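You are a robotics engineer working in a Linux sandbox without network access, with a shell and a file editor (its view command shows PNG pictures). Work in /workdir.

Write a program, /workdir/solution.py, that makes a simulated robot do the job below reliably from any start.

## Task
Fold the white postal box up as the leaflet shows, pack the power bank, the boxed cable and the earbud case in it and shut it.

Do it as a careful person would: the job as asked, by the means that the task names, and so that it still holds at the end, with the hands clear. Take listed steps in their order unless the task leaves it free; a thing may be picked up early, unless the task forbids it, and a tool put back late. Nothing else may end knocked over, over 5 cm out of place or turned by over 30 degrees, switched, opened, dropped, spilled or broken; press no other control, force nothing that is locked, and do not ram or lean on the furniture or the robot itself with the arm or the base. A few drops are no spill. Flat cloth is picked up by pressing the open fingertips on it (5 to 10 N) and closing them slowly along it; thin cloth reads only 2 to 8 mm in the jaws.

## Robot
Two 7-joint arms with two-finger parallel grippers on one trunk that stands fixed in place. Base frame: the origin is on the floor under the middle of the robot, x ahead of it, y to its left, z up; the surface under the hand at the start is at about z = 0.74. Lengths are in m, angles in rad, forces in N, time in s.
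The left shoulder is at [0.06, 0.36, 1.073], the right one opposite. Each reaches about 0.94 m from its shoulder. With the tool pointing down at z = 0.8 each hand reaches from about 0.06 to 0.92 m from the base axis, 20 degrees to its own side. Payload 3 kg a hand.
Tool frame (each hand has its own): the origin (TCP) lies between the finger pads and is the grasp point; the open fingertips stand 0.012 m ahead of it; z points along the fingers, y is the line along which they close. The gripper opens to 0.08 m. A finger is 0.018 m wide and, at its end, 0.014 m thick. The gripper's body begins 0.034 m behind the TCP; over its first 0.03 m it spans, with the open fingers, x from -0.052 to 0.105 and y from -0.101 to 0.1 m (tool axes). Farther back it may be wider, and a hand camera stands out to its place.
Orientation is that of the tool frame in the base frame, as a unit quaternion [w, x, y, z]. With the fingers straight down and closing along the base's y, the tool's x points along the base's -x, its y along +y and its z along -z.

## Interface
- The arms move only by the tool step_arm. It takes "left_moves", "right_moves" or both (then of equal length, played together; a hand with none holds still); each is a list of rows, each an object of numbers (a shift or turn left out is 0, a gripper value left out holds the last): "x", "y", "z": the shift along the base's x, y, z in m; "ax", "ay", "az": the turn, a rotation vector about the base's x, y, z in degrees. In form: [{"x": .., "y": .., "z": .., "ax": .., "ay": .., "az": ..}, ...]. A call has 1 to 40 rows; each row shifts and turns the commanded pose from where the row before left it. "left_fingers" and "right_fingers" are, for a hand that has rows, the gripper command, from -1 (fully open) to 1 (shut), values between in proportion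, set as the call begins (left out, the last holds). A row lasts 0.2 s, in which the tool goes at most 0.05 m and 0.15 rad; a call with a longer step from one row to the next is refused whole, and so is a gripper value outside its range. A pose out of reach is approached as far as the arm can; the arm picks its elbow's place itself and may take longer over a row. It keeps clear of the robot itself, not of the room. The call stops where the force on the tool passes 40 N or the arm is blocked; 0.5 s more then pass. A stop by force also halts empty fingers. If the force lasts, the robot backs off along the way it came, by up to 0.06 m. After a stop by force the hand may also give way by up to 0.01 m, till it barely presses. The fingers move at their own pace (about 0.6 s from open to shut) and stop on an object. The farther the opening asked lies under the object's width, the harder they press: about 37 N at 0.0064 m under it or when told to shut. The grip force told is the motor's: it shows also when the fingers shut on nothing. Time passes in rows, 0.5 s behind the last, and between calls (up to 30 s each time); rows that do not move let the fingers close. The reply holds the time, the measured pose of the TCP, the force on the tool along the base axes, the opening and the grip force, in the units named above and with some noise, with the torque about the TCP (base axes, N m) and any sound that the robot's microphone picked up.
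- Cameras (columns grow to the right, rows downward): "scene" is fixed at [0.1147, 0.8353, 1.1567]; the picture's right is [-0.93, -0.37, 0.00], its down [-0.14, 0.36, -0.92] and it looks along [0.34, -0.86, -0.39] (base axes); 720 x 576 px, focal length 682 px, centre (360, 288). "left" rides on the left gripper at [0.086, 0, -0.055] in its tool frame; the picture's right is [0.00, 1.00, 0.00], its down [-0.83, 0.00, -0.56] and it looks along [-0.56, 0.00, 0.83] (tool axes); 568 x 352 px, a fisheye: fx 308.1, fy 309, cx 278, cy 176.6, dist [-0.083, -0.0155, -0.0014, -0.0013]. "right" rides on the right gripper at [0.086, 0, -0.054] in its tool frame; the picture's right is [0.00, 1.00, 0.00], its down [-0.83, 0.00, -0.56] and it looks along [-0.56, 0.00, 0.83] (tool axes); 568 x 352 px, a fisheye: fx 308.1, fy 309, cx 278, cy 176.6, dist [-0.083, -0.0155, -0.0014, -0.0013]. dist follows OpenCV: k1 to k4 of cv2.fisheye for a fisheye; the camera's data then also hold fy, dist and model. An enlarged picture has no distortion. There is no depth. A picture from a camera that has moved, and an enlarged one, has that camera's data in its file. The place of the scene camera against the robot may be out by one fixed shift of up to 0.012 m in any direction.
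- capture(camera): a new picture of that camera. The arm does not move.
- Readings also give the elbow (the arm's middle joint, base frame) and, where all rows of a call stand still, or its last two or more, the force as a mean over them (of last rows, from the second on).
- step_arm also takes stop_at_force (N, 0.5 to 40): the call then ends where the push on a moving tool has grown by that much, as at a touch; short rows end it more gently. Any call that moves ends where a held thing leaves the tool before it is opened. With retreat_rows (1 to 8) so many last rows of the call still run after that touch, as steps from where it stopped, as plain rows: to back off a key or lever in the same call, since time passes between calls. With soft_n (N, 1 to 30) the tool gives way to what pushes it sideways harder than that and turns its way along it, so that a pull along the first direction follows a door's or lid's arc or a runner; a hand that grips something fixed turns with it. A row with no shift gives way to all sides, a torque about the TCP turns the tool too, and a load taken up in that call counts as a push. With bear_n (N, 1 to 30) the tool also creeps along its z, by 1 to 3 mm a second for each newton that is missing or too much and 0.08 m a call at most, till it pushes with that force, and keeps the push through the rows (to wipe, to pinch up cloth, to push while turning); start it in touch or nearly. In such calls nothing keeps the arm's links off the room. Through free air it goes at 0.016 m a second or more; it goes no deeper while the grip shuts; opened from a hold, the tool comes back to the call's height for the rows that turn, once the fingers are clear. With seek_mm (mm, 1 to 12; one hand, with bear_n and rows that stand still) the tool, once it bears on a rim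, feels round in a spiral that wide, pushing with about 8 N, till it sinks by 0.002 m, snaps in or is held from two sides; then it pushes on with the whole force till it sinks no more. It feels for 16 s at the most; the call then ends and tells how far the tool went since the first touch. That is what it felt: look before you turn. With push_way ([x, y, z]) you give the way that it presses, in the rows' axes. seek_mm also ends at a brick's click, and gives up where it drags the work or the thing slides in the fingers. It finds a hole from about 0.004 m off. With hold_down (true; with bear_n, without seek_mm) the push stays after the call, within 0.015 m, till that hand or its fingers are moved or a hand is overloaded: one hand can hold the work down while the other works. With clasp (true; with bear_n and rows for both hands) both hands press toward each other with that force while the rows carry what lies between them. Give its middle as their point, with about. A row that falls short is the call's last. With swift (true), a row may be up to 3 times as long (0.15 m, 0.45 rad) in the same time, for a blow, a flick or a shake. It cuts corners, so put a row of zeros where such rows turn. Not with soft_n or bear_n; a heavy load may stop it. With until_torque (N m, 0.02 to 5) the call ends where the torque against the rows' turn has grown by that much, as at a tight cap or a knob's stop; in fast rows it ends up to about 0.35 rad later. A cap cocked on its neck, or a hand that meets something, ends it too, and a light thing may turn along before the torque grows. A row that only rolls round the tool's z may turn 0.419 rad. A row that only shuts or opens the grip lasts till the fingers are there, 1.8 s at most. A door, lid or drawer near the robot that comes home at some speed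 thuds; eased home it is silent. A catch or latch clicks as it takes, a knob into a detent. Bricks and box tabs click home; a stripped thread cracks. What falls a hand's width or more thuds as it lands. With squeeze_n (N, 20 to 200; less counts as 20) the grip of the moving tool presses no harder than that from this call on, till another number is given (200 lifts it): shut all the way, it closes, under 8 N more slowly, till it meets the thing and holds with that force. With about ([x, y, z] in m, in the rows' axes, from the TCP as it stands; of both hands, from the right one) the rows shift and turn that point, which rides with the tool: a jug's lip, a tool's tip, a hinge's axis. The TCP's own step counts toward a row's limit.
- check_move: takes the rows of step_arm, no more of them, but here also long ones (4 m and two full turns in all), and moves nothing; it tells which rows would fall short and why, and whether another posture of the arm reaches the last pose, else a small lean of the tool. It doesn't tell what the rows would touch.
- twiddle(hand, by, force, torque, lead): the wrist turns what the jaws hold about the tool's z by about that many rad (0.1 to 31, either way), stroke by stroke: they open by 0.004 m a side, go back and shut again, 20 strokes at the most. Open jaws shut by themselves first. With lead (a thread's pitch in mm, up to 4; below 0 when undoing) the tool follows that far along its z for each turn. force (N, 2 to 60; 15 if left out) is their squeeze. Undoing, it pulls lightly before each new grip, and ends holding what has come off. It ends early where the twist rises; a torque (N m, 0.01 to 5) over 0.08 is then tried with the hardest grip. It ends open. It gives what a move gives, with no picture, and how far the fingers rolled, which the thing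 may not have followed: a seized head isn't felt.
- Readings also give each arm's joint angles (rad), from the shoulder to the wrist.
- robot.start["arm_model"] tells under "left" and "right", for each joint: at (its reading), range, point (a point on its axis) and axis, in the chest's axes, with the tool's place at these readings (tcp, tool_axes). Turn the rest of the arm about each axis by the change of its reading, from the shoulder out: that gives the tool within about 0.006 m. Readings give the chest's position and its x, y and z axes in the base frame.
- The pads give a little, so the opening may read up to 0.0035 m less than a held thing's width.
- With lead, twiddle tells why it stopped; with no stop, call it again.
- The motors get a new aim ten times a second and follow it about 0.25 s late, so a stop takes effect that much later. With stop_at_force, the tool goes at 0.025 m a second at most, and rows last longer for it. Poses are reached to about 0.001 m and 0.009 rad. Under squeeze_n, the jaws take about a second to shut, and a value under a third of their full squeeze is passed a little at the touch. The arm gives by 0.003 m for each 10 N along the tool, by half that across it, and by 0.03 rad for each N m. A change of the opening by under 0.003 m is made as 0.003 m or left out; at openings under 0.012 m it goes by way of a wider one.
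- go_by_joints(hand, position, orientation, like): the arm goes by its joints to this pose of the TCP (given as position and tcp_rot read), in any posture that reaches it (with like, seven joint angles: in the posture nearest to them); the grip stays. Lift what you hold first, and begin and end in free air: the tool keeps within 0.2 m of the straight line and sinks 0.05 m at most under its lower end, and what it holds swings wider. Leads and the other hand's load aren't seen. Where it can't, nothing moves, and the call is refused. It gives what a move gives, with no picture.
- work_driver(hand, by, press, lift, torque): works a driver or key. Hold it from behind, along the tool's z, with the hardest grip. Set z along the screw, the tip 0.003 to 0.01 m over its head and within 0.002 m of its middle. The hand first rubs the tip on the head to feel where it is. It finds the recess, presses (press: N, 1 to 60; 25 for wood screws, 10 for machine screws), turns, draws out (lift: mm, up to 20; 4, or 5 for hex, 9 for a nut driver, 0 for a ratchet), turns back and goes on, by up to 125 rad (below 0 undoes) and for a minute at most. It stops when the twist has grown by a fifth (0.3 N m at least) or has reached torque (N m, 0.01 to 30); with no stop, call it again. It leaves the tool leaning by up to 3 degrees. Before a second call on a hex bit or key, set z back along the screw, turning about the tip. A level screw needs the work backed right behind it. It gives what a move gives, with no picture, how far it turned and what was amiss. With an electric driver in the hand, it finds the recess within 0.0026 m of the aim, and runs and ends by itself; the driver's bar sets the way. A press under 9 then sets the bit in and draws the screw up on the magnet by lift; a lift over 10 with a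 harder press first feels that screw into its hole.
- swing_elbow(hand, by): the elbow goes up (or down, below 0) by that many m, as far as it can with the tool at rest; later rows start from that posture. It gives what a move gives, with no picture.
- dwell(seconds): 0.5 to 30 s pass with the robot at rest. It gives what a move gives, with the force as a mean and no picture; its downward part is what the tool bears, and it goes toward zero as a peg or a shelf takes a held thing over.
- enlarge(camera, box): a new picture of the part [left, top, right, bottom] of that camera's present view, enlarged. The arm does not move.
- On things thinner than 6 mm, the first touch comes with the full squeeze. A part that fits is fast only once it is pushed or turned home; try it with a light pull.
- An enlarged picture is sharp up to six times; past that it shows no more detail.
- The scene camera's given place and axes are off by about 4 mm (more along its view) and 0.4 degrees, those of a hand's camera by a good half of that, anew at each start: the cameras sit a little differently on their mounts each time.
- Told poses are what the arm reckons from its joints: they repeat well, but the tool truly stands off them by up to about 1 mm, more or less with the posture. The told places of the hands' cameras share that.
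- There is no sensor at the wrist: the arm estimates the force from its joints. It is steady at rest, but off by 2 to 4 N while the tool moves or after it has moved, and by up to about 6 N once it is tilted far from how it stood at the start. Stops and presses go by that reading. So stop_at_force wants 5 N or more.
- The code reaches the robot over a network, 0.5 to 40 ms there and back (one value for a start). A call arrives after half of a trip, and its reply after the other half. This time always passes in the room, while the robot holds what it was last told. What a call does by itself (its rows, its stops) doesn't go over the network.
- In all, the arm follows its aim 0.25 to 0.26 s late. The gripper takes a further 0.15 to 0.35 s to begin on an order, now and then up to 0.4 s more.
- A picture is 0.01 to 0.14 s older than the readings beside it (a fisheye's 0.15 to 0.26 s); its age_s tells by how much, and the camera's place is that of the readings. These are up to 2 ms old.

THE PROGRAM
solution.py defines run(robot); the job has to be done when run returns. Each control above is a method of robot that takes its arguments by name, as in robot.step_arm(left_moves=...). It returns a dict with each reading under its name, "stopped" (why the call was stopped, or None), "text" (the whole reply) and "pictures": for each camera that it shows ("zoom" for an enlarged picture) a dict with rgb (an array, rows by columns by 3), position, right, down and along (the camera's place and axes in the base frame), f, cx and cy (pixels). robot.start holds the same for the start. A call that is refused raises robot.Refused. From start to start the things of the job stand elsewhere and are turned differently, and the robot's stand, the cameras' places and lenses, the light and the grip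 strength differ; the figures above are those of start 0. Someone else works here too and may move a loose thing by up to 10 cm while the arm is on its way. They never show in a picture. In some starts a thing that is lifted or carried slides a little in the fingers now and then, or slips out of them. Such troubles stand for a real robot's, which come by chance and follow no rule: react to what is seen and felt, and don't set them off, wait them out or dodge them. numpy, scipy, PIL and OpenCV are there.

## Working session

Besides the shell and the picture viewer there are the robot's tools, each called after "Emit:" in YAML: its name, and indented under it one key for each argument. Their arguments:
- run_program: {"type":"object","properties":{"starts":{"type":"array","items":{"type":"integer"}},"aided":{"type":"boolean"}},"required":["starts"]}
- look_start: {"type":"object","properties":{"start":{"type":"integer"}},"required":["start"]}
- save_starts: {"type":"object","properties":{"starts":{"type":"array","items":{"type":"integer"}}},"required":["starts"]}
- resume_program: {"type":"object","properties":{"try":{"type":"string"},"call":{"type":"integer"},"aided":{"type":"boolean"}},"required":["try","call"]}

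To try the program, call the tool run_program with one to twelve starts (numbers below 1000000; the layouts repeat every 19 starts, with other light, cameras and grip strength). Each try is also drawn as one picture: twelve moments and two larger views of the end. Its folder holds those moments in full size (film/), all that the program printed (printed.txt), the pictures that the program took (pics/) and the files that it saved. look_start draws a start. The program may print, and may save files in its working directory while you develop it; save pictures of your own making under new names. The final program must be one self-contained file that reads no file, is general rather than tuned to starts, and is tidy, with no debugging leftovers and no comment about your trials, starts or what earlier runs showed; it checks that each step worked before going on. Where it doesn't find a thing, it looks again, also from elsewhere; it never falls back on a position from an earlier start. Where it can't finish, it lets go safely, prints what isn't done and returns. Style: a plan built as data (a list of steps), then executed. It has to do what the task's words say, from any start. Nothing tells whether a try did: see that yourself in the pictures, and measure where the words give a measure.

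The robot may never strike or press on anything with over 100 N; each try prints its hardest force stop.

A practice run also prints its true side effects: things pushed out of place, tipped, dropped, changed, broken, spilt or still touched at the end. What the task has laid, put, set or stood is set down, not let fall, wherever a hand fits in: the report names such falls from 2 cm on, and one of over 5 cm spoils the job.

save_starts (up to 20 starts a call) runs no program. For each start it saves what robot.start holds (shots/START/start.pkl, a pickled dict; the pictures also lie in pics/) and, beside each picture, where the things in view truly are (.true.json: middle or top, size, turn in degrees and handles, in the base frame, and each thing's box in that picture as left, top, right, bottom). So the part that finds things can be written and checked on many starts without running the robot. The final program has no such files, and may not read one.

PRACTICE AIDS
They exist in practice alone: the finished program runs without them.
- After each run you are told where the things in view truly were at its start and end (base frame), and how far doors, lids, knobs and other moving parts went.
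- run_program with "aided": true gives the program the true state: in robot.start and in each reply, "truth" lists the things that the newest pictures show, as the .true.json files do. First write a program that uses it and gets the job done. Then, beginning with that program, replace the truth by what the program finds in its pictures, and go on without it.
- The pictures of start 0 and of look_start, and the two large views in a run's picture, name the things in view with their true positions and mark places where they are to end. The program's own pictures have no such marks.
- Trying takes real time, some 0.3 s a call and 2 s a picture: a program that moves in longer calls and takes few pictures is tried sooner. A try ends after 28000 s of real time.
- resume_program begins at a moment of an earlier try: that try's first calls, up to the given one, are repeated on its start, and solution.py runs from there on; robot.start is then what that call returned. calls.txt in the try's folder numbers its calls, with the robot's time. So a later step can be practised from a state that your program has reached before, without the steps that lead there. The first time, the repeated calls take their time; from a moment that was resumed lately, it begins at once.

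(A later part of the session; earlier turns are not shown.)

```bash
cd /workdir; cat dev/core.py
```

```text
"""Fold the postal box, pack the three things in it and shut it."""
from collections import namedtuple
from contextlib import suppress
from itertools import product

import cv2
import numpy as np
from scipy.ndimage import binary_fill_holes
from scipy.optimize import least_squares
from scipy.spatial.transform import Rotation

HANDS = ("left", "right")
TABLE_Z = 0.74
DOWN = np.diag([-1.0, 1.0, -1.0])
ELBOW_UP = [0.0, -0.3, 0.0, 2.6, 0.0, 0.85, 0.0]
ELBOW_OUT = [-1.0, 0.65, 1.35, 2.5, -0.85, 0.85, 0.97]      # leaves room for the other wrist
TIP = 12            # the fingertips stand this far ahead of the TCP
SHOULDER = (0.06, 0.36)
ELBOW_ROOM = 0.305  # nearer to its shoulder than this, a hand can only stay low over the table


def sin(degrees):
    return np.sin(np.radians(degrees))


def cos(degrees):
    return np.cos(np.radians(degrees))


def turn(axis, degrees):
    return Rotation.from_euler(axis, degrees, degrees=True).as_matrix()


def steps(first, last, most):
    """Values from first to last, both included, at most `most` apart."""
    return np.linspace(first, last, int(np.ceil(abs(last - first) / most)) + 1)


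def off_shoulder(place):
    """The shortest shift that gives the elbow room with the hand at `place`."""
    way = np.array([place[0] - SHOULDER[0], place[1] - np.copysign(SHOULDER[1], place[1]), 0])
    return way * max(ELBOW_ROOM / np.linalg.norm(way) - 1, 0)


class Failed(Exception):
    """A step did not do what it should."""


class Slipped(Failed):
    """A move ended because what was between the jaws came free."""


# ---------------------------------------------------------------- moving the arms

class Arms:
    """Turns lists of poses (place in m, rotation matrix) into rows for step_arm."""

    def __init__(self, robot):
        self.robot = robot
        self.last, self.sounds = robot.start, ""
        self.aim = {hand: self.pose(hand) for hand in HANDS}

    def pose(self, hand):
        w, x, y, z = self.last[hand + "_tcp_rot"]
        return np.array(self.last[hand + "_position"]), Rotation.from_quat([x, y, z, w]).as_matrix()

    def force(self, hand):
        return np.array(self.last[hand + "_force"])

    def opening(self, hand):
        return 1000 * self.last[hand + "_opening"]

    def rows(self, hand, poses, pace, spin):
        """The poses passed row by row, no more than `pace` mm and `spin` degrees apart."""
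        out, (p, r) = [], self.aim[hand]
        for q, s in poses:
            w = Rotation.from_matrix(s @ r.T).as_rotvec()
            n = int(np.ceil(max(1e-6, 1000 * np.linalg.norm(q - p) / pace, np.degrees(np.linalg.norm(w)) / spin)))
            out += [(p + (q - p) * k / n, Rotation.from_rotvec(w * k / n).as_matrix() @ r) for k in range(1, n + 1)]
            p, r = q, s
        return out

    def deltas(self, hand, path):
        out, (p, r) = [], self.aim[hand]
        for q, s in path:
            w = Rotation.from_matrix(s @ r.T).as_rotvec(degrees=True)
            out.append(dict(zip(("x", "y", "z", "ax", "ay", "az"), map(float, (*(q - p), *w)))))
            p, r = q, s
        return out

    def move(self, goals, pace=40, spin=8, jaws=None, rest=0, **options):
        """Takes each hand of `goals` through its poses; `jaws` gives openings in mm."""
        paths = {hand: self.rows(hand, poses or [self.aim[hand]], pace, spin) for hand, poses in goals.items()}
        length = max(map(len, paths.values())) + rest
        paths = {hand: path + [path[-1]] * (length - len(path)) for hand, path in paths.items()}
        for hand, width in (jaws or {}).items():
            options[hand + "_fingers"] = float(1 - width / 40)
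        for i in range(0, length, 40):
            moves = {hand + "_moves": self.deltas(hand, path[i:i + 40]) for hand, path in paths.items()}
            self.last = self.robot.step_arm(**moves, **options)
            self.sounds += str(self.last.get("heard", ""))
            trouble = self.last["stopped"] or next((v for k, v in self.last.items() if "out of reach" in k), None)
            if trouble:
                self.aim.update({hand: self.pose(hand) for hand in paths})
                raise (Slipped if "left the tool" in trouble else Failed)("the arm stopped: %s" % trouble)
            self.aim.update({hand: path[i:i + 40][-1] for hand, path in paths.items()})

    def by_joints(self, hand, pose, posture, roll):
        """Takes the hand to the pose, if possible in that posture, with the wrist turned on by `roll` degrees."""
        x, y, z, w = map(float, Rotation.from_matrix(pose[1]).as_quat())
        like = [*posture[:6], posture[6] + float(np.radians(roll))]
        for _ in range(2):
            with suppress(self.robot.Refused):
                self.last = self.robot.go_by_joints(hand=hand, position=pose[0].tolist(), orientation=[w, x, y, z], like=like)
                self.aim[hand] = self.pose(hand)
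                return
            self.move({hand: [pose]})

    def grip(self, hand, width, **options):
        self.move({hand: []}, jaws={hand: width}, **options)

    def wait(self, seconds):
        self.last = self.robot.dwell(seconds=seconds)


class Frame:
    """The box's own axes, in mm: origin on the table under the middle of its floor, x away from
    the robot, y toward the lid. With the lid on the robot's right they are a mirror image, and
    the two arms swap their parts."""

    def __init__(self, x, y, yaw):
        self.x, self.y, self.yaw = x, y, yaw
        self.mirror = 1 if cos(yaw) > 0 else -1
        self.origin = np.array([x, y, TABLE_Z])
        self.axes = turn("z", yaw) @ np.diag([self.mirror, 1, 1])
        self.lid_hand, self.front_hand = HANDS[::self.mirror]

    def world(self, point):
        return self.origin + np.asarray(point, float) @ self.axes.T / 1000

    def local(self, point):
        return 1000 * (np.asarray(point, float) - self.origin) @ self.axes

    def pose(self, point, yaw, lean=(0, 0), part=(0, 0)):
        """The tool's pose that puts a part of the fingertips at `point`. The fingers point down, the
        camera is toward -x turned by `yaw`, and the wrist leans toward +x and +y by `lean` degrees.
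        `part` is the way from the middle of the tips to that part, before the leaning."""
        tilt = turn("y", lean[0]) @ turn("x", -lean[1])
        place = np.asarray(point, float) - tilt @ [*part, -TIP]
        return self.world(place), self.axes @ tilt @ turn("z", yaw) @ DOWN @ np.diag([1, self.mirror, 1])
```

```bash
cd /workdir; sed -n 1,420p dev/fold.py
```

```text
# ---------------------------------------------------------------- the job

FINGER = 14                     # a fingertip's thickness
SAFE = 80                       # the fingertips travel at this height
LOW = 34                        # and at this one close to a shoulder
HOLD = 26                       # the force in N that holds the box down against a push on a flap's edge
GRIP = 6                        # an item is held with the fingertips this far over its bottom
FRONT = (45, 6.9, 43.5)         # front wall, wall top and inner wall
LOCKED = {"front wall": 89.5, "wall top": 82, "inner wall": 97,
          **{word + name: 90 for word in SIDES.values() for name in ("side", "front ear")}}
ANY_ANGLE = (0, 124)
BERTHS = {                      # where each item's middle is to lie, and how far behind that it is gripped
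    "earbud case": (0, -27, 0), "power bank": (-49, 3, 18), "boxed cable": (49, 3, 18),
}
ROOM = Frame(0, 0, 0)
OWN_SIDE = dict(zip(HANDS, (1, -1)))
OTHER = dict(zip(HANDS, HANDS[::-1]))


def chain(lengths, angles):
    """The end of a row of panels folded by `angles`: how far out, how high, and its slope."""
    slopes = np.cumsum(angles)
    return np.dot(lengths, cos(slopes)), np.dot(lengths, sin(slopes)), slopes[-1]


def patch(polygons, margin=0):
    """The cells of GRID within `margin` mm of these polygons."""
    free = np.ones(GRID.shape[:2], np.uint8)
    for polygon in polygons:
        cv2.fillPoly(free, [cells(polygon)], 0)
    return cv2.distanceTransform(free, cv2.DIST_L2, 5) * CELL * 1000 <= margin


def rectangle(frame, left, right, front, back):
    return frame.world([(left, front, 0), (right, front, 0), (right, back, 0), (left, back, 0)])


def footprint(state, margin):
    return patch([rim for rim, _ in folded(state).values()], margin)


def require(condition, complaint):
    if not condition:
        raise Failed(complaint)


class Flap:
    """A flap's place, and how the outer finger's pad meets its edge."""

    def __init__(self, box, hinge, out, yaw, aside, width=80):
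        self.box, self.hinge, self.out = box, np.array(hinge), np.array(out)
        self.yaw, self.aside, self.width = yaw, aside, width
        self.outward = box.axes @ [*out, 0]

    def pose(self, along, up, tilt=1.5):
        """The tool's pose with the pad's corner that far out from the hinge and that high."""
        camera = -np.array([cos(self.yaw), sin(self.yaw)])
        part = self.width / 2 * self.out + 8.5 * np.sign(self.aside) * camera
        return self.box.pose((*(self.hinge + along * self.out), up), self.yaw, self.aside * camera + tilt * self.out, part)

    def corner(self, pose):
        """How far out and how high the pad's corner is with the tool at `pose`."""
        place, rot = self.pose(0, 0)
        point = self.box.local(pose[0] + pose[1] @ rot.T @ (self.box.world((*self.hinge, 0)) - place))
        return (point[:2] - self.hinge) @ self.out, point[2]


class Job:
    def __init__(self, robot):
        self.robot, self.arms = robot, Arms(robot)
        self.state = dict.fromkeys([*PLACE, *PANELS, *MOUNTS["left"], *MOUNTS["right"]], 0.0)
        self.unsure = {}            # panels moved since the last look, and the angles that they may stand at
        self.items = {}             # where each item was last seen
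        self.holds = {}             # where each hand holds the box down
        self.load = None            # how to put back the item that is being carried
        self.postures = ELBOW_OUT, ELBOW_OUT        # of the arms at the lid's end and at the front
        self.table = self.within = self.target = None
        self.attempt = 0

    @property
    def box(self):
        return placed(self.state)

    # ------------------------------------------------------------ getting about

    def go(self, hand, poses, **options):
        self.holds.pop(hand, None)
        self.arms.move({hand: poses}, **options)

    def insist(self, hand, pose, **options):
        """Goes on to the pose although the card, slipping between the fingers, ends the move early."""
        for _ in range(20):
            with suppress(Slipped):
                return self.go(hand, [pose], **options)
        raise Failed("the hand doesn't get on")

    def raised(self, pose, height):
        return np.array([*pose[0][:2], max(pose[0][2], TABLE_Z + (height + TIP) / 1000)]), pose[1]

    def rise(self, hand, height=SAFE, **options):
        shift = off_shoulder(self.arms.aim[hand][0])
        if np.linalg.norm(shift) > 0.005:
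            place, rot = self.raised(self.arms.aim[hand], LOW)
            self.insist(hand, (place, rot), **options)
            self.insist(hand, (place + shift, rot), **options)
        above = self.raised(self.arms.aim[hand], height)
        if above[0][2] > self.arms.aim[hand][0][2] + 0.002:
            self.insist(hand, above, **options)

    def in_lane(self, pose, y):
        """The same pose at travelling height in the lane at y, off the other hand."""
        x, _, z = self.box.local(pose[0])
        return self.raised((self.box.world((x, y, z)), pose[1]), SAFE)

    def leave(self, hand, lane):
        self.rise(hand)
        self.go(hand, [self.in_lane(self.arms.aim[hand], lane)])

    def park(self, hand, y, yaw, posture=ELBOW_OUT):
        """Takes the hand aside and gives its arm a fresh posture there."""
        pose = placed({**self.target, "x": max(self.target["x"], 0.46)}).pose((0, y, max(170, self.height("floor") + 45)), yaw)
        with suppress(Failed):
            self.rise(hand)
            self.go(hand, [(pose[0], self.arms.aim[hand][1])], jaws={hand: 80})
        require(self.arms.pose(hand)[0][2] > TABLE_Z + SAFE / 1000, "the hand doesn't come clear of the box")
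        self.arms.by_joints(hand, pose, posture, -abs(yaw))

    def freshen(self, *postures):
        self.postures = postures or self.postures
        for hand in HANDS:
            with suppress(Failed):
                self.rise(hand, pace=15)
        self.park(self.box.lid_hand, 330, -90, self.postures[0])
        self.park(self.box.front_hand, -135, 90, self.postures[1])

    def press(self, hand, spot, yaw, lean, force, width=80):
        """Brings the fingertips down on the flat card, till they press straight down with that force."""
        def at(height):
            return self.box.pose((*spot, height), yaw, lean)

        hop = 14 if np.linalg.norm(self.arms.aim[hand][0] - at(0)[0]) < 0.03 else SAFE
        self.rise(hand, hop)
        self.go(hand, [at(hop)], jaws={hand: width})
        self.go(hand, [at(14)], pace=25)
        free = self.arms.force(hand) * [1, 1, 0]
        self.go(hand, [at(2 * HALF - 0.2 * force)], pace=4, rest=1)
        for _ in range(3):
            lack = [0, 0, force] - (self.arms.force(hand) - free)
            if np.abs(lack).max() < 3:
                break
            place, rot = self.arms.aim[hand]
            self.go(hand, [(place - lack * [0.0003, 0.0003, 0.00025], rot)], pace=3, rest=1)

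    def hold(self, hand, spot, yaw, lean, force, width=80):
        """One hand holds the box down there, and the other looks where the box lies then."""
        if self.holds.get(hand) != (spot, yaw, lean):
            self.stand_back(OTHER[hand])
            self.press(hand, spot, yaw, lean, force, width)
            self.look(OTHER[hand])
            off = self.arms.pose(hand)[0] - self.box.pose((*spot, 0), yaw, lean)[0]
            require(np.linalg.norm(off[:2]) < 0.008, "the box has moved")
            self.holds[hand] = spot, yaw, lean

    def let_go(self):
        """Puts back what is carried, and takes the hands off the box and apart, the higher one first."""
        if self.load and self.in_jaws(*self.load[:2]):
            with suppress(Failed):
                self.put(*self.load)
        self.load = None
        for hand in sorted(HANDS, key=lambda hand: -self.arms.pose(hand)[0][2]):
            self.arms.aim[hand], opening = self.arms.pose(hand), self.arms.opening(hand)
            with suppress(Failed):
                if opening > 3:
                    self.insist(hand, self.arms.aim[hand], jaws={hand: 80 if self.unsure else min(opening + 7, 80)}, squeeze_n=200)
                self.rise(hand, pace=15)
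                place, rot = self.arms.aim[hand]
                place = place + [0, 0.04 * OWN_SIDE[hand], 0]
                self.insist(hand, (place + off_shoulder(place), rot))

    # ------------------------------------------------------------ looking

    def picture(self, hand):
        own, other, jaw = self.arms.pose(hand), self.arms.pose(OTHER[hand]), self.arms.opening(hand) / 2
        hidden = [block(other, (-36, 36), (-104, 104), (-125, -32)), block(other, (-55, 55), (-55, 55), (-300, -50))]
        hidden += [block(own, (-11, 11), (max(jaw - 2, 30) * side, 66 * side), (-30, 13)) for side in SIDES]
        return Picture(hand, self.robot.capture(camera=hand)["pictures"][hand], self.state, hidden)

    def stand_back(self, hand):
        """Takes the hand to where it sees the box from its own end and is out of the other's way."""
        if hand == self.box.front_hand:
            view = self.box.pose((0, -135, 170), 90)
        elif self.state["lid flap"] < 45 or self.state["back wall"] > 20:
            view = self.box.pose((0, 330, 170), -90)
        else:
            view = self.box.pose((0, 220, 190), -90, (0, -15))
        (place, rot), view = self.arms.aim[hand], (view[0] + off_shoulder(view[0]), view[1])
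        if np.linalg.norm(place - view[0]) > 0.01 or np.abs(rot - view[1]).max() > 0.05:
            self.go(hand, [self.raised((place, rot), SAFE), (view[0], rot), view], jaws={hand: 80}, rest=1)

    def believe(self, guess, pictures):
        """Measures where the box lies and how the panels stand that were moved, if the pictures bear that out."""
        hidden = self.holds and "front wall" in self.unsure     # too little else shows beside the holding hand
        state = measured(guess, pictures, self.unsure, {} if hidden else PLACE)
        on_edge, on_card, on_table = sum(picture.agreement(state) for picture in pictures) / len(pictures)
        require(on_edge > 50 and on_table < 0.08 * on_card, "the box doesn't lie as expected")
        self.state, self.unsure = state, {}

    def views(self, *hands):
        for hand in hands:
            self.stand_back(hand)
        return list(map(self.picture, hands))

    def look(self, *hands):
        self.believe(self.state, self.views(*hands))

    def find_box_again(self, pictures):
        found = find_box(self.state, pictures, self.state["yaw"] + steps(-45, 45, 3), self.table)
        self.believe(max(self.state, found, key=lambda state: likeness(state, pictures)), pictures)

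    def height(self, name):
        """How high the panel and what hangs on it reach over the flat card."""
        faces = folded(self.state)
        top = max(faces[panel][0][:, 2].max() for panel in hanging_on(name) if "ear" not in panel.split())
        return 1000 * (top - TABLE_Z) - HALF

    def overview(self):
        """Pictures of the whole table from high above; each attempt takes them from elsewhere."""
        pictures, y = [], 200 + 50 * (self.attempt % 3)
        self.holds.clear()
        self.arms.move({hand: [self.raised(self.arms.aim[hand], 350)] for hand in HANDS}, jaws=dict.fromkeys(HANDS, 80))
        for x, lean in ((470, 0), (410, 22)):
            self.arms.move({hand: [ROOM.pose((x, y * side, 390), 0, (lean, 0))] for hand, side in OWN_SIDE.items()}, rest=1)
            pictures += map(self.picture, HANDS)
        return pictures

    def find_items(self, pictures):
        """Notes where the pictures show the items, and returns the names of those that they don't."""
        lost = []
        for name in ITEMS:
            places = [place for picture in pictures for place in [find_item(self.state, picture, name, self.within)] if place]
            if places:
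                self.items[name] = min(places, key=lambda place: place.doubt)
            else:
                lost.append(name)
        return lost

    def survey(self):
        """Finds the blank, the table's free top and the items, and learns from the blank how the cameras sit."""
        pictures = self.overview()
        for hand, side in OWN_SIDE.items():
            self.arms.by_joints(hand, ROOM.pose((450, 200 * side, 230), -90 * side), ELBOW_OUT, -90)
        self.arms.wait(0.5)
        close_ups = list(map(self.picture, HANDS))
        state = fitted(find_box(self.state, pictures, range(-178, 180, 3), True), pictures, PLACE)
        mounts = {key: 2.5 if i < 3 else 0.3 for hand in HANDS for i, key in enumerate(MOUNTS[hand])}
        self.believe(fitted(state, pictures + close_ups, {**PLACE, **mounts}, (6, 3, 2)), pictures + close_ups)
        self.table, self.within = find_table(self.state, pictures)
        lost = self.find_items(pictures + close_ups)
        require(not lost, "not found: " + ", ".join(lost))

    def take_stock(self):
        """After a mishap: lets go, finds the box and the items anew, and puts the box back where it is worked."""
        self.let_go()
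        if not self.target:
            return
        self.freshen()
        pictures = self.overview()
        self.find_items(pictures)
        self.find_box_again(pictures)
        self.freshen()
        self.look(*HANDS)
        if self.state["back wall"] < 20 and self.astray() > 30:
            self.clear_the_way()
            self.drag()

    # ------------------------------------------------------------ making room

    def outline_of(self, name):
        (length, width), item = ITEMS[name], self.items[name]
        return rectangle(Frame(*item.middle, item.angle), -length / 2, length / 2, -width / 2, width / 2)

    def on_the_way(self, share):
        """The state with the box dragged that share of the way to its target."""
        spin = (self.target["yaw"] - self.state["yaw"] + 180) % 360 - 180
        return {**self.state, "yaw": self.state["yaw"] + share * spin,
                **{key: self.state[key] + share * (self.target[key] - self.state[key]) for key in "xy"}}

    def astray(self):
        """How far the box's ends lie off their target; along the box it matters half as much."""
        ends = np.array([(0, -175, 0), (0, 300, 0)])
        return np.abs((placed(self.target).local(self.box.world(ends)) - ends) * (1, 0.5, 0)).max()

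    def make_room(self, nearest):
        """Picks a place for the box with room for the hands all round, and clears it. `nearest` is
        the point, in the box's axes, where the work to come takes a hand closest to its shoulder."""
        def cost(target):
            cramped = patch([rectangle(placed(target), -168, 202, -195, 320)]) & ~self.table
            squeezed = np.linalg.norm(off_shoulder(placed(target).world((*nearest, 0))))
            return abs(target["x"] - wish["x"]) + abs(target["y"] - wish["y"]) / 2 + CELL * cramped.sum() / 20 + 30 * squeezed

        mirror = self.box.mirror
        wish = self.target or {"x": 0.5, "y": -0.06 * mirror, "yaw": 90 - 90 * mirror}
        self.target = min(({**wish, "x": x, "y": y * mirror} for x in steps(0.35, 0.72, 0.005) for y in steps(-0.22, 0.08, 0.02)), key=cost)
        self.clear_the_way()

    def clear_the_way(self):
        """Sets aside the items that lie where the box is dragged and worked, or too close to a shoulder."""
        target = placed(self.target)
        needed = patch([rectangle(target, -195, 195, -250, 375), rectangle(target, -90, 90, -315, 0)])
        for share in steps(0, 1, 0.2):
            needed |= footprint(self.on_the_way(share), 20)
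        for name in sorted(ITEMS, key=lambda name: -abs(self.items[name].middle[1])):
            in_the_way = (patch([self.outline_of(name)]) & needed).any() or off_shoulder(self.items[name].middle).any()
            if in_the_way and not self.in_box(name):
                taken = needed | ~self.table | patch([self.outline_of(other) for other in ITEMS if other != name], 15)
                room = cv2.distanceTransform(np.uint8(~taken), cv2.DIST_L2, 5) * CELL * 1000
                spots = GRID[(room > ITEMS[name][0] / 2 + 20) & (GRID[..., 0] > 0.39) & (GRID[..., 0] < 0.74)]
                require(len(spots), "there is no room for the %s" % name)
                spot = spots[np.linalg.norm(spots - self.items[name].middle, axis=1).argmin()]
                hand, lean = self.approach(name)
                self.pick(hand, name, LOW)
                self.put(hand, name, ROOM.pose((*1000 * spot, 0), 0, (lean, 0)), LOW)
                self.withdraw(hand)

    def drag(self):
        """Drags the box to its target with fingertips pressed on it. Once walls stand in the way one hand has to do.
        The wrists go ahead of the fingertips, which would otherwise dig in."""
        grips, ways = {self.box.lid_hand: ((0, 205), -90)}, {}
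        if self.height("floor") < 30:
            grips[self.box.front_hand] = (0, -50), 90
        for hand, (spot, yaw) in grips.items():
            lean = 0, 8 * np.sign(self.box.local(placed(self.target).world((*spot, 0)))[1] - spot[1])
            self.press(hand, spot, yaw, lean, 11, 60)
            way = [placed(self.on_the_way(share)).pose((*spot, 0), yaw, lean) for share in steps(0, 1, min(2 / self.astray(), 0.5))]
            ways[hand] = [(place + self.arms.aim[hand][0] - way[0][0], rot) for place, rot in way]
        self.arms.move(ways)
        self.arms.move({hand: [self.raised(self.arms.aim[hand], SAFE)] for hand in grips}, pace=20)
        self.state = self.on_the_way(1)
        self.freshen()
        self.find_box_again(self.views(*HANDS))

    def square_up(self, tolerance):
        self.freshen()
        self.look(self.box.front_hand)
        for _ in range(4):
            if self.astray() > tolerance:
                self.drag()
        require(self.astray() < tolerance + 5, "the box doesn't follow the fingers")

    # ------------------------------------------------------------ handling the items

    def withdraw(self, hand):
        """Takes the hand up and to its own side, clear of the leaflet."""
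        self.rise(hand, 170)
        place, rot = self.arms.aim[hand]
        self.go(hand, [(np.array([max(self.target["x"], 0.43), 0.33 * OWN_SIDE[hand], place[2]]), rot)])

    def in_jaws(self, hand, name):
        return abs(self.arms.opening(hand) - ITEMS[name][1]) < 5

    def look_at(self, hand, name):
        near = np.linalg.norm(GRID - self.items[name].middle, axis=-1) < 0.17
        seen = find_item(self.state, self.picture(hand), name, self.within & near)
        require(seen, "the %s isn't where it was expected" % name)
        self.items[name] = seen

    def approach(self, name, offset=0):
        """Brings a hand over the item, `offset` mm from its middle toward what is to be its back end. Close to
        the shoulder the wrist leans away from it, along the item. Returns the hand and that lean."""
        hand = HANDS[int(self.items[name].middle[1] < 0)]
        side, blocked = OWN_SIDE[hand], self.within & ~self.table
        toward_camera = offset if hand == self.box.lid_hand else -offset

        def lean(yaw):
            return 20 * np.sign(off_shoulder(self.items[name].middle) @ (cos(yaw), sin(yaw), 0))

        def over(height, yaw):
            item = self.items[name]
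            yaw += (item.angle - yaw + 90) % 180 - 90
            along = np.array([cos(yaw), sin(yaw)])
            return ROOM.pose((*(1000 * item.middle - toward_camera * along), height), yaw, lean(yaw) * along)

        def beside(height):
            place, rot = over(height, yaw)
            return place + off_shoulder(place), rot

        def awkward(yaw):
            place, rot = over(0, yaw)
            return abs(yaw * side + 60) + (patch([[place, place + 0.1 * rot[:, 0]]], 30) & blocked).sum()

        self.withdraw(OTHER[hand])
        self.withdraw(hand)
        yaw = min((y for y in self.items[name].angle + np.array([-360, -180, 0, 180]) if -180 < y * side < 60), key=awkward)
        (x, _, _), (place, rot) = self.arms.aim[hand][0], beside(170)
        self.arms.by_joints(hand, (self.arms.aim[hand][0], rot), ELBOW_UP, yaw * side)
        self.go(hand, [(np.array([x, *place[1:]]), rot), beside(150)], jaws={hand: 80}, squeeze_n=200, rest=3)
        self.look_at(hand, name)
        for _ in range(4):
            before, height = self.items[name].middle, LOW if lean(yaw) else 60
            self.go(hand, [beside(height), over(height, yaw)], rest=3)
            self.look_at(hand, name)
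            if np.linalg.norm(self.items[name].middle - before) < 0.008:
                break
        self.go(hand, [over(height, yaw)], jaws={hand: ITEMS[name][1] + 22})
        return hand, lean(yaw)

    def pick(self, hand, name, clearance):
        """Takes the item under the hand across its width."""
        place, rot = self.arms.aim[hand]
        foot = np.array([*place[:2], TABLE_Z + TIP / 1000]), rot
        self.go(hand, [self.raised(foot, GRIP)], pace=5, stop_at_force=12)
        self.arms.grip(hand, 0, squeeze_n=20)
        self.arms.wait(0.5)
        require(self.in_jaws(hand, name), "the %s isn't in the jaws" % name)
        self.load = hand, name, foot, clearance

    def put(self, hand, name, foot, clearance, offset=None):
        """Carries the item with the fingertips at the height of `clearance`, and sets it down over `foot`.
```

```bash
cd /workdir; sed -n 420,861p dev/fold.py
```

```text
        """Carries the item with the fingertips at the height of `clearance`, and sets it down over `foot`.
        `offset` tells where along it the item has to be held for that."""
        def over(height):
            return foot[0] + [0, 0, (GRIP + height) / 1000], foot[1]

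        length, width = ITEMS[name]
        place, rot = self.raised(self.arms.aim[hand], clearance)
        back = np.array([min(place[0], foot[0][0] + 0.06), *place[1:]])
        path = [self.raised(self.arms.aim[hand], LOW), (place + off_shoulder(place), rot), (back + off_shoulder(back), rot)]
        self.go(hand, [*path, self.raised(foot, clearance)], pace=20, spin=7, rest=2)
        require(self.in_jaws(hand, name), "the %s has slipped out" % name)
        if offset is not None:
            expected = length / 2 - (offset if hand == self.box.lid_hand else -offset)
            reach = sticking_out(self.state, self.picture(hand), name, self.arms.pose(hand))
            require(abs(reach - expected) < 9, "the %s has slid by %.0f mm in the jaws" % (name, reach - expected))
        try:
            self.go(hand, [over(-2)], pace=5, stop_at_force=7)
        except Failed:
            require(self.arms.pose(hand)[0][2] < over(12)[0][2], "the %s doesn't reach the bottom" % name)
        self.load, self.items[name] = None, self.items[name]._replace(middle=foot[0][:2])
        self.arms.grip(hand, width + 7, squeeze_n=200)
        self.rise(hand, pace=20)
        self.go(hand, [self.raised(self.arms.aim[hand], 130)], jaws={hand: 80}, rest=2)
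        self.look_at(hand, name)

    def in_box(self, name):
        return (np.abs(self.box.local((*self.items[name].middle, 0))[:2]) < (100, 75)).all()

    def packed(self, name):
        (x, y, _), item = BERTHS[name], self.items[name]
        off = self.box.local((*item.middle, 0))[:2] - (x, y)
        return abs(off[0]) < 9 and abs(off[1]) < 12 and abs(sin(item.angle - self.state["yaw"])) > cos(12)

    def pack(self, name):
        x, y, offset = BERTHS[name]
        self.clear_the_way()
        self.look(self.box.front_hand)
        hand, lean = self.approach(name, offset)
        require(not lean, "the %s lies too close to the shoulder" % name)
        if not self.packed(name):
            self.pick(hand, name, 65)
            self.put(hand, name, self.box.pose((x, y + offset, 2 * HALF), 90 if hand == self.box.front_hand else -90), 65, offset)
        self.withdraw(hand)
        require(self.packed(name), "the %s isn't in its place" % name)

    # ------------------------------------------------------------ working a flap

    def meet_edge(self, hand, flap, length, push):
        """Feels for the table beside the flap's edge and slides the pad's corner lightly along it against that edge.
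        Returns how far inside the edge the hand is then aimed, and the force that it felt in free air."""
        self.go(hand, [flap.pose(length + 5, 8)], pace=20)
        free = self.arms.force(hand)
        self.go(hand, [flap.pose(length + 4, -2)], pace=3)
        table = np.clip(flap.corner(self.arms.pose(hand))[1], -0.5, 1.5)
        inset, level = 1.5, table - 1
        self.go(hand, [flap.pose(length + 4, level)])
        for round_ in range(12):
            self.go(hand, [flap.pose(length - inset, level)], pace=2)
            felt, hover = self.arms.force(hand) - free, flap.corner(self.arms.pose(hand))[1] - table
            lack = push - felt @ flap.outward
            if felt[2] > 8 + round_:
                level += 0.12 * felt[2]
            elif hover > 0.4 and lack > push / 2 and round_ < 4:
                level -= hover + 0.2
            elif lack > 2 and inset < 16:
                inset += min(0.4 * lack, 3.5)
            else:
                break
        return inset, free

    def lift_flap(self, hand, flap, edges):
        """Pushes the pad against the flap's edge and takes it along `edges` by friction. Pushed too lightly it slips,
        and too hard it rides over the edge; either way the edge is left a little higher for the next stroke."""
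        length = edges[0][0]
        self.go(hand, [flap.pose(length + 6, SAFE)], jaws={hand: flap.width})
        for push in (12, 14, 10, 16):
            inset, free = self.meet_edge(hand, flap, length, push)
            give, path = 0.45 * push, []
            for along, up, slope in edges[1:]:
                deep, lead = give + min(slope / 5, 6), min(slope / 4, 4)
                path.append(flap.pose(along - deep * cos(slope) - lead * sin(slope) + give - inset,
                                      up - deep * sin(slope) + lead * cos(slope) - 0.5))
            self.go(hand, path, pace=6)
            held = (self.arms.force(hand) - free) @ flap.outward > 3.5
            self.go(hand, [flap.pose(length + 6, 0.7 * up)], pace=10)
            if held:
                break

    def push_flap(self, hand, flap, length, last, dwell):
        """Pushes a flap that stands a little open on to `last` degrees and lets it come back."""
        def behind(a):
            if a <= 90:
                return flap.pose((length - 3) * cos(a) + HALF * sin(a), max(2.0, HALF + length * sin(a) - 8 - 6 * cos(a)))
            return flap.pose((length - 8) * cos(a) + HALF * sin(a), HALF + (length - 8) * sin(a) - HALF * cos(a))

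        self.go(hand, [flap.pose(length + 8, SAFE)], jaws={hand: flap.width})
        self.go(hand, [flap.pose(length + 8, 20), flap.pose(length + 6, 3)], pace=15)
        self.go(hand, [behind(a) for a in steps(18, last, 7)], pace=7)
        if dwell:
            self.arms.wait(min(dwell * (1 + self.attempt), 30))
        self.go(hand, [behind(a) for a in steps(last, last / 2 - 12, 12)[1:]], pace=15)

    def check_angle(self, hand, name, least):
        self.look(hand)
        require(self.state[name] >= least, "the %s stands at only %.0f degrees" % (name, self.state[name]))

    def check_height(self, hand, name, least):
        self.look(hand)
        require(self.height(name) >= least, "the %s is lifted by only %.0f mm" % (name, self.height(name)))

    # ------------------------------------------------------------ the folds

    def lift_side(self, side):
        hand, name = self.box.front_hand, SIDES[side] + "side"
        if self.height(name) >= 8:
            return
        self.hold(self.box.lid_hand, (0, 28), -90, (0, 20), HOLD)
        flap = Flap(self.box, (101.6 * side, -32), (side, 0), 90, 22)
        self.unsure[name] = ANY_ANGLE
        self.go(hand, [self.in_lane(flap.pose(51, SAFE), -120)])
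        self.lift_flap(hand, flap, [chain([45], [a]) for a in steps(0, 60, 5)])
        self.leave(hand, -120)
        self.check_height(hand, name, 8)

    def fold_side(self, side):
        hand, name = self.box.front_hand, SIDES[side] + "side"
        self.lift_side(side)
        self.hold(self.box.lid_hand, (0, 45), -90, (0, 4), HOLD)
        flap = Flap(self.box, (101.6 * side, -52), (side, 0), 90, 20)
        self.unsure.update({name: ANY_ANGLE, **{SIDES[side] + ear: (-38, 4) for ear in ("front ear", "back ear")}})
        self.go(hand, [self.in_lane(flap.pose(53, SAFE), -110)])
        self.push_flap(hand, flap, 45, 161, 15)
        self.leave(hand, -110)
        self.check_angle(hand, name, 82)

    def fold_ear(self, side, end):
        """end: -1 for a front ear, 1 for a back ear. The shut fingers lean away from the ear, so
        that they push it low down and don't tip the side that it hangs on."""
        hand, name = self.box.front_hand, SIDES[side] + ("front ear" if end < 0 else "back ear")

        def behind(a, gap=0, z=11):
            off = 8.7 * abs(cos(a)) + 13 * abs(sin(a)) + HALF + gap
            inward, outward = 36 * sin(a) - off * cos(a), 36 * cos(a) + off * sin(a)
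            lean = side * 6 * cos(a), end * 17 * max(sin(a), 0)
            return self.box.pose((side * (101.6 - inward), end * (73.1 + outward), z), 0, lean)

        if end < 0:
            self.hold(self.box.lid_hand, (0, 105), -90, (0, 4), 20)
        else:
            self.hold(self.box.lid_hand, (0, 250), -90, (0, 20), 22)
        self.unsure[name] = -60, 124
        self.go(hand, [self.in_lane(behind(-40, 4, 150), -150), behind(-40, 4, SAFE)], jaws={hand: 0})
        self.go(hand, [behind(-40, 4)], pace=25)
        self.go(hand, [behind(a) for a in steps(-40, 154, 10)], pace=9)
        self.arms.wait(6 * (1 + self.attempt))
        self.go(hand, [behind(a) for a in steps(154, 65, 15)[1:]], pace=15)
        self.check_angle(hand, name, 78)

    def lift_front(self):
        hand = self.box.front_hand
        if self.height("front wall") >= 10:
            return
        self.hold(self.box.lid_hand, (0, 45), -90, (0, 4), HOLD)
        flap = Flap(self.box, (-18, -76.6), (0, -1), 180, 22, 60)
        self.unsure["inner wall"] = 0, 60
        self.lift_flap(hand, flap, [chain(FRONT, (0, a, min(a, 16))) for a in steps(0, 28, 3)])
        self.check_height(hand, "front wall", 10)

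    def raise_front(self):
        hand = self.box.front_hand

        def behind(angles, inset, tilt):
            along, up, slope = chain(FRONT, angles)
            steep = max(slope, 90 - tilt)
            along += HALF * sin(slope) - inset * cos(slope) - 9 * cos(steep)
            up += HALF - HALF * cos(slope) - inset * sin(slope) - 9 * sin(steep)
            return flap.pose(along, max(up, FINGER * sin(tilt)), tilt)

        self.lift_front()
        self.hold(self.box.lid_hand, (0, 45), -90, (0, 4), HOLD)
        flap = Flap(self.box, (0, -76.6), (0, -1), 0, 0, 45)
        self.unsure.update({"front wall": (0, 70), "inner wall": (0, 44)})
        self.go(hand, [flap.pose(103, SAFE, 6)], jaws={hand: 45})
        self.go(hand, [flap.pose(103, 10, 6)], pace=20)
        self.go(hand, [flap.pose(101, 1.5, 6)], pace=3)
        self.go(hand, [behind((0, 6, 5), 5, 6), behind((1, 11, 9), 6, 6), behind((3, 16, 14), 5, 12), behind((9, 19, 16), 3, 22),
                       behind((20, 19, 16), 1, 32), *(behind((a, 18, 15), 0, 35) for a in steps(28, 68, 8))], pace=6, spin=5)
        self.arms.wait(4 * (1 + self.attempt))
        self.go(hand, [behind((a, 10, 5), -3, 35) for a in (60, 40, 20)], pace=15)
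        self.check_height(hand, "front wall", 53)

    def roll_front(self):
        if self.state["wall top"]:
            return
        if self.state["front wall"] < 80:
            self.press(self.box.lid_hand, (0, 62), -90, (0, 4), HOLD)
            self.unsure.update({"front wall": (10, 94), "inner wall": (0, 184)})
            self.tip_inner_wall()
            self.curl_inner_wall()
        else:
            self.go(self.box.front_hand, [self.inner_tip(-43, z, 0, 60) for z in (SAFE, 12)], pace=15, jaws={self.box.front_hand: 60})
        self.lock_front()

    def inner_tip(self, y, z, tilt, width):
        """The front hand's pose with the inner fingertip there and the wrist tilted away from the box."""
        return self.box.pose((0, y, z), 0, (0, -tilt), (0, width / 2))

    def slide(self, *stations):
        for y, z, tilt, width in stations:
            self.insist(self.box.front_hand, self.inner_tip(y, z, tilt, width), pace=3, spin=3, jaws={self.box.front_hand: width})

    def tip_inner_wall(self):
        """The inner finger pushes the front upright and tips the inner wall over the ears. Where the
        inner wall already hangs over that far, it is the outer finger that pushes."""
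        hand, rest = self.box.front_hand, self.state["front wall"] + self.state["inner wall"]
        bent = max(rest - 77, 0) / 2

        def behind(wall, gap=0):
            along, up, slope = chain((*FRONT[:2], 14), (wall, 6 + bent, 24 + bent))
            off = HALF + gap + FINGER * max(0, sin(slope + 35))
            return self.inner_tip(-76.6 - along - off * sin(slope), max(HALF + up - off * cos(slope), 37), 35, 42)

        if rest < 128:
            path, width = [behind(30, 14), *map(behind, steps(36, 88, 6))], 42
        else:
            path, width = [self.inner_tip(y, z, 45, 80) for y, z in ((-86, 114), (-52, 80), (-26, 88))], 80
        self.go(hand, [self.in_lane(self.raised(path[0], 150), -200), self.in_lane(path[0], -200)], jaws={hand: width})
        self.go(hand, path[:1], pace=20)
        self.go(hand, path[1:], pace=7)
        self.slide(*([(-62, 62, 35, 42), (-56, 57, 35, 42)] if width == 42 else [(-40, 76, 45, 60)]))

    def curl_inner_wall(self):
        """The hand slides down over the wall, the inner finger close to its top so that both creases there give."""
        self.slide((-45, 54, 35, 42), (-60, 55, 35, 34), (-59, 44, 32, 31), (-54, 35, 26, 31))
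        self.go(self.box.lid_hand, [self.box.pose((0, y, z), -90, (0, 4)) for y, z in ((62, 16), (100, 30), (190, SAFE))], pace=15)
        self.slide((-50, 22, 8, 29), (-49.5, 11, -10, 29))

    def lock_front(self):
        """Squeezes the double wall at its foot, so that the tabs slide along the floor without
        jamming, then takes it higher up and pushes it down till they click into their slots."""
        hand, self.arms.sounds = self.box.front_hand, ""
        self.slide((-44, 4, -8, 35), *((width - 80.5, 4, -5, width) for width in (27, 20, 13, 7)))
        for z, lean, width in ((6, 2, 15), (15, 2, 15), (14, 2, 10), (3, 2, 10), (-4, 2, 10), (-9, 2, 10), (-9, -2, 10),
                               (5, 0, 15), (14, -2, 15), (14, 5, 10), (-9, 5, 10), (-9, 0, 10)):
            if "click" not in self.arms.sounds:
                with suppress(Failed):
                    self.insist(hand, self.box.pose((0, -73.2 - 0.7 * lean, z), 0, (5, lean)), pace=2, spin=3, jaws={hand: width})
        require("click" in self.arms.sounds, "the tabs haven't clicked home")
        self.state, self.unsure = {**self.state, **LOCKED}, {}
        self.arms.grip(hand, 60)
        self.look(hand)

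    def lift_wing(self, side):
        hand, name = self.box.lid_hand, SIDES[side] + "wing"
        if self.height(name) >= 7:
            return
        self.hold(self.box.front_hand, (0, 178), 90, (0, -20), HOLD, 70)
        flap = Flap(self.box, (97 * side, 226), (side, 0), -90, 22)
        self.unsure[name] = ANY_ANGLE
        self.go(hand, [self.in_lane(flap.pose(43, SAFE), 290)])
        self.lift_flap(hand, flap, [chain([37], [a]) for a in steps(0, 60, 5)])
        self.leave(hand, 290)
        self.check_height(hand, name, 7)

    def fold_wing(self, side):
        hand, name = self.box.lid_hand, SIDES[side] + "wing"
        self.lift_wing(side)
        self.hold(self.box.front_hand, (0, 178), 90, (0, -20), HOLD, 70)
        flap = Flap(self.box, (97 * side, 228), (side, 0), -90, 22)
        self.unsure[name] = ANY_ANGLE
        self.go(hand, [self.in_lane(flap.pose(45, SAFE), 290)])
        self.push_flap(hand, flap, 37, 160, 10)
        self.leave(hand, 290)
        self.check_angle(hand, name, 86)

    def lift_lid_flap(self):
        hand = self.box.lid_hand
        if self.height("lid flap") >= 7:
            return
        self.hold(self.box.front_hand, (-12, 170), 0, (-20, 0), HOLD, 70)
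        flap = Flap(self.box, (20, 264.6), (0, 1), -180, 22, 60)
        self.unsure["lid flap"] = 0, 50
        self.go(hand, [self.in_lane(flap.pose(43, 150), 340)])
        self.lift_flap(hand, flap, [chain([37], [a]) for a in steps(0, 60, 5)])
        self.leave(hand, 340)
        self.check_height(hand, "lid flap", 7)

    def fold_lid_flap(self):
        """The flap is left well short of upright: springing out against the wall, it will keep the lid shut."""
        hand = self.box.lid_hand
        self.lift_lid_flap()
        self.hold(self.box.front_hand, (-12, 170), 0, (-20, 0), HOLD, 70)
        flap = Flap(self.box, (22, 264.6), (0, 1), -180, 22, 60)
        self.unsure["lid flap"] = ANY_ANGLE
        self.go(hand, [self.in_lane(flap.pose(45, 150), 340)])
        self.push_flap(hand, flap, 37, min(138 + 8 * self.attempt, 160), 0)
        self.leave(hand, 340)
        self.stand_back(self.box.front_hand)
        self.state["lid flap"] = 65
        self.check_angle(hand, "lid flap", 57)

    # ------------------------------------------------------------ shutting

    def shut(self):
        if self.state["back wall"] + self.state["lid"] < 170:
            self.freshen()
            self.look(self.box.front_hand)
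            self.steady_front()
            self.park(self.box.lid_hand, 330, -180)
            self.unsure.update({"back wall": (0, 94), "lid": (0, 98)})
            self.swing_lid(*self.raise_back())
            self.tuck_flap()
            self.rise(self.box.lid_hand, 230, pace=10)
            self.state["lid flap"] = 86
            self.look(self.box.front_hand)
        require(self.state["back wall"] + self.state["lid"] >= 170, "the lid doesn't stay shut")
        self.freshen()

    def steady_front(self):
        """The front hand bears on the front wall's top, leaning well back to let the lid's flap pass."""
        hand = self.box.front_hand
        self.go(hand, [self.box.pose((0, -78, z), 90, (0, -41)) for z in (SAFE, 56)], jaws={hand: 80})
        self.go(hand, [self.box.pose((0, -76.5, 40), 90, (0, -41))], pace=3)
        self.look(self.box.lid_hand)

    def raise_back(self):
        """Lifts the lid by its flap and keeps it straight, so that it is the back wall's crease that gives.
        Returns the angles that the wall and the lid are left at."""
        hand, wall, lid = self.box.lid_hand, self.state["back wall"], self.state["lid"]

        def on_flap(wall, lid, out=20):
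            along, up, slope = chain((45, 143, out), (wall, lid, 68 - wall / 7))
            return self.box.pose((0, 76.6 + along, HALF + up), -180, (0, 90 - slope))

        if wall > 18:
            return wall, lid
        self.go(hand, [self.raised(on_flap(wall, lid, 60), 130), on_flap(wall, lid, 60)], jaws={hand: 24})
        self.go(hand, [on_flap(wall, lid)], pace=10)
        self.insist(hand, on_flap(wall, lid), jaws={hand: 0}, squeeze_n=20, rest=6)
        require(self.arms.opening(hand) > 0.5, "the lid's flap isn't in the jaws")
        self.go(hand, [on_flap(a, lid + min(a, 10)) for a in steps(wall, 58, 3)], pace=8, spin=4)
        self.arms.wait(6)
        self.go(hand, [on_flap(a, lid + a / 7) for a in steps(55, 27, 7)], pace=12, spin=4)
        self.insist(hand, self.arms.aim[hand], jaws={hand: 40}, squeeze_n=200)
        self.go(hand, [on_flap(27, lid + 4, 60)], pace=15)
        return 25, lid

    def swing_lid(self, wall, lid):
        """The outer finger swings the lid over till the wings are in, then slides back behind the back wall,
        which leaves the lid under the inner finger."""
        hand, flap = self.box.lid_hand, Flap(self.box, (0, 76.6), (0, 1), -180, 0)

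        def behind(wall, lid, inset, tilt, gap=0):
            along, up, slope = chain((45, 143), (wall, lid))
            steep = max(slope, 90 - tilt)
            return flap.pose(along - inset * cos(steep) + (HALF + gap) * sin(steep),
                             HALF + up - inset * sin(steep) - (HALF + gap) * cos(steep), tilt)

        start = behind(wall, lid, 11, 38, 22)
        self.go(hand, [self.raised(self.arms.aim[hand], 230), self.raised(start, 230), start], jaws={hand: 80})
        path = [behind(wall, lid, 11, 38)]
        path += [behind(a, 5 + a / 5, 11 + a / 15, 35) for a in steps(24, 90, 6) if 5 + 1.2 * a > wall + lid]
        path += [behind(90, a, 17, a + 2) for a in steps(32, 44, 6) if a == 44 or a + 90 > wall + lid]
        path += [behind(90, 45, 80, 47, 2), behind(90, 45, 143, 47, 2)]
        self.go(hand, [*path, flap.pose(11, 48, 47), flap.pose(10, 39, 48), flap.pose(1.4, 39, 48)], pace=8, spin=4)

    def tuck_flap(self):
        """The sides of the front hand's fingers lead the flap's edge in over the front wall, and the lid is pressed home."""
        hand, other = self.box.front_hand, self.box.lid_hand
        brace = Flap(self.box, (0, 76.6), (0, 1), -180, 0)

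        def edge(y, z):
            return self.box.pose((0, y, z), 90, (0, -22), (0, 8.5))

        self.go(hand, [self.box.pose((0, y, 56), 90, (0, -41)) for y in (-84, -125)], pace=10)
        self.go(other, [brace.pose(1.4, 35, 28)], pace=4, spin=3)
        self.go(hand, [edge(-108, 66)], pace=10)
        self.go(hand, [edge(-88, 65), edge(-76, 59), edge(-61, 56)], pace=3)
        self.arms.move({hand: [edge(-62, 56), edge(-66, 56)], other: [brace.pose(1.4, 33, 18)]}, pace=1.5, spin=2)
        self.go(hand, [edge(-90, 60), edge(-130, 90)], pace=10)
        self.go(other, [brace.pose(1.4, 34, 9)], pace=2, spin=2)
        self.arms.wait(min(10 * (1 + self.attempt), 30))


# ---------------------------------------------------------------- the plan

PLAN = [
    ("find the things", Job.survey),
    ("make room for the work on the front", Job.make_room, (-150, -150)),
    ("lay the blank square", Job.square_up, 7),
    ("lift the far side", Job.lift_side, 1),
    ("lift the near side", Job.lift_side, -1),
    ("fold the far side up", Job.fold_side, 1),
    ("fold the near side up", Job.fold_side, -1),
    ("raise the elbow at the front", Job.freshen, ELBOW_OUT, ELBOW_UP),
    ("fold the far front ear in", Job.fold_ear, 1, -1),
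    ("fold the near front ear in", Job.fold_ear, -1, -1),
    ("lift the front", Job.lift_front),
    ("raise the front wall", Job.raise_front),
    ("roll the inner wall in", Job.roll_front),
    ("fold the far back ear in", Job.fold_ear, 1, 1),
    ("fold the near back ear in", Job.fold_ear, -1, 1),
    ("make room for the work on the lid", Job.make_room, (-65, 372)),
    ("lay the box square", Job.square_up, 20),
    ("turn both elbows out", Job.freshen, ELBOW_OUT, ELBOW_OUT),
    ("lift the far wing", Job.lift_wing, 1),
    ("fold the far wing up", Job.fold_wing, 1),
    ("raise the elbow at the lid", Job.freshen, ELBOW_UP, ELBOW_OUT),
    ("lift the near wing", Job.lift_wing, -1),
    ("fold the near wing up", Job.fold_wing, -1),
    ("turn both elbows out again", Job.freshen, ELBOW_OUT, ELBOW_OUT),
    ("lift the lid's flap", Job.lift_lid_flap),
    ("fold the lid's flap up", Job.fold_lid_flap),
    *(("pack the " + name, Job.pack, name) for name in ITEMS),
    ("shut the lid", Job.shut),
]
TRIES = 5


def carry_out(job, move, arguments):
    """Does one step; after a mishap it takes stock and tries again. Tells whether the step worked."""
    for job.attempt in range(TRIES):
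        try:
            if job.attempt:
                job.take_stock()
            move(job, *arguments)
            return True
        except (Failed, job.robot.Refused) as trouble:
            print("  %s" % trouble)
    return False


def run(robot):
    job = Job(robot)
    for number, (title, move, *arguments) in enumerate(PLAN):
        print(title)
        if not carry_out(job, move, arguments):
            with suppress(Failed, robot.Refused):
                job.let_go()
            print("Not done: " + "; ".join(step[0] for step in PLAN[number:]))
            return
    print("The box is packed and shut.")
```

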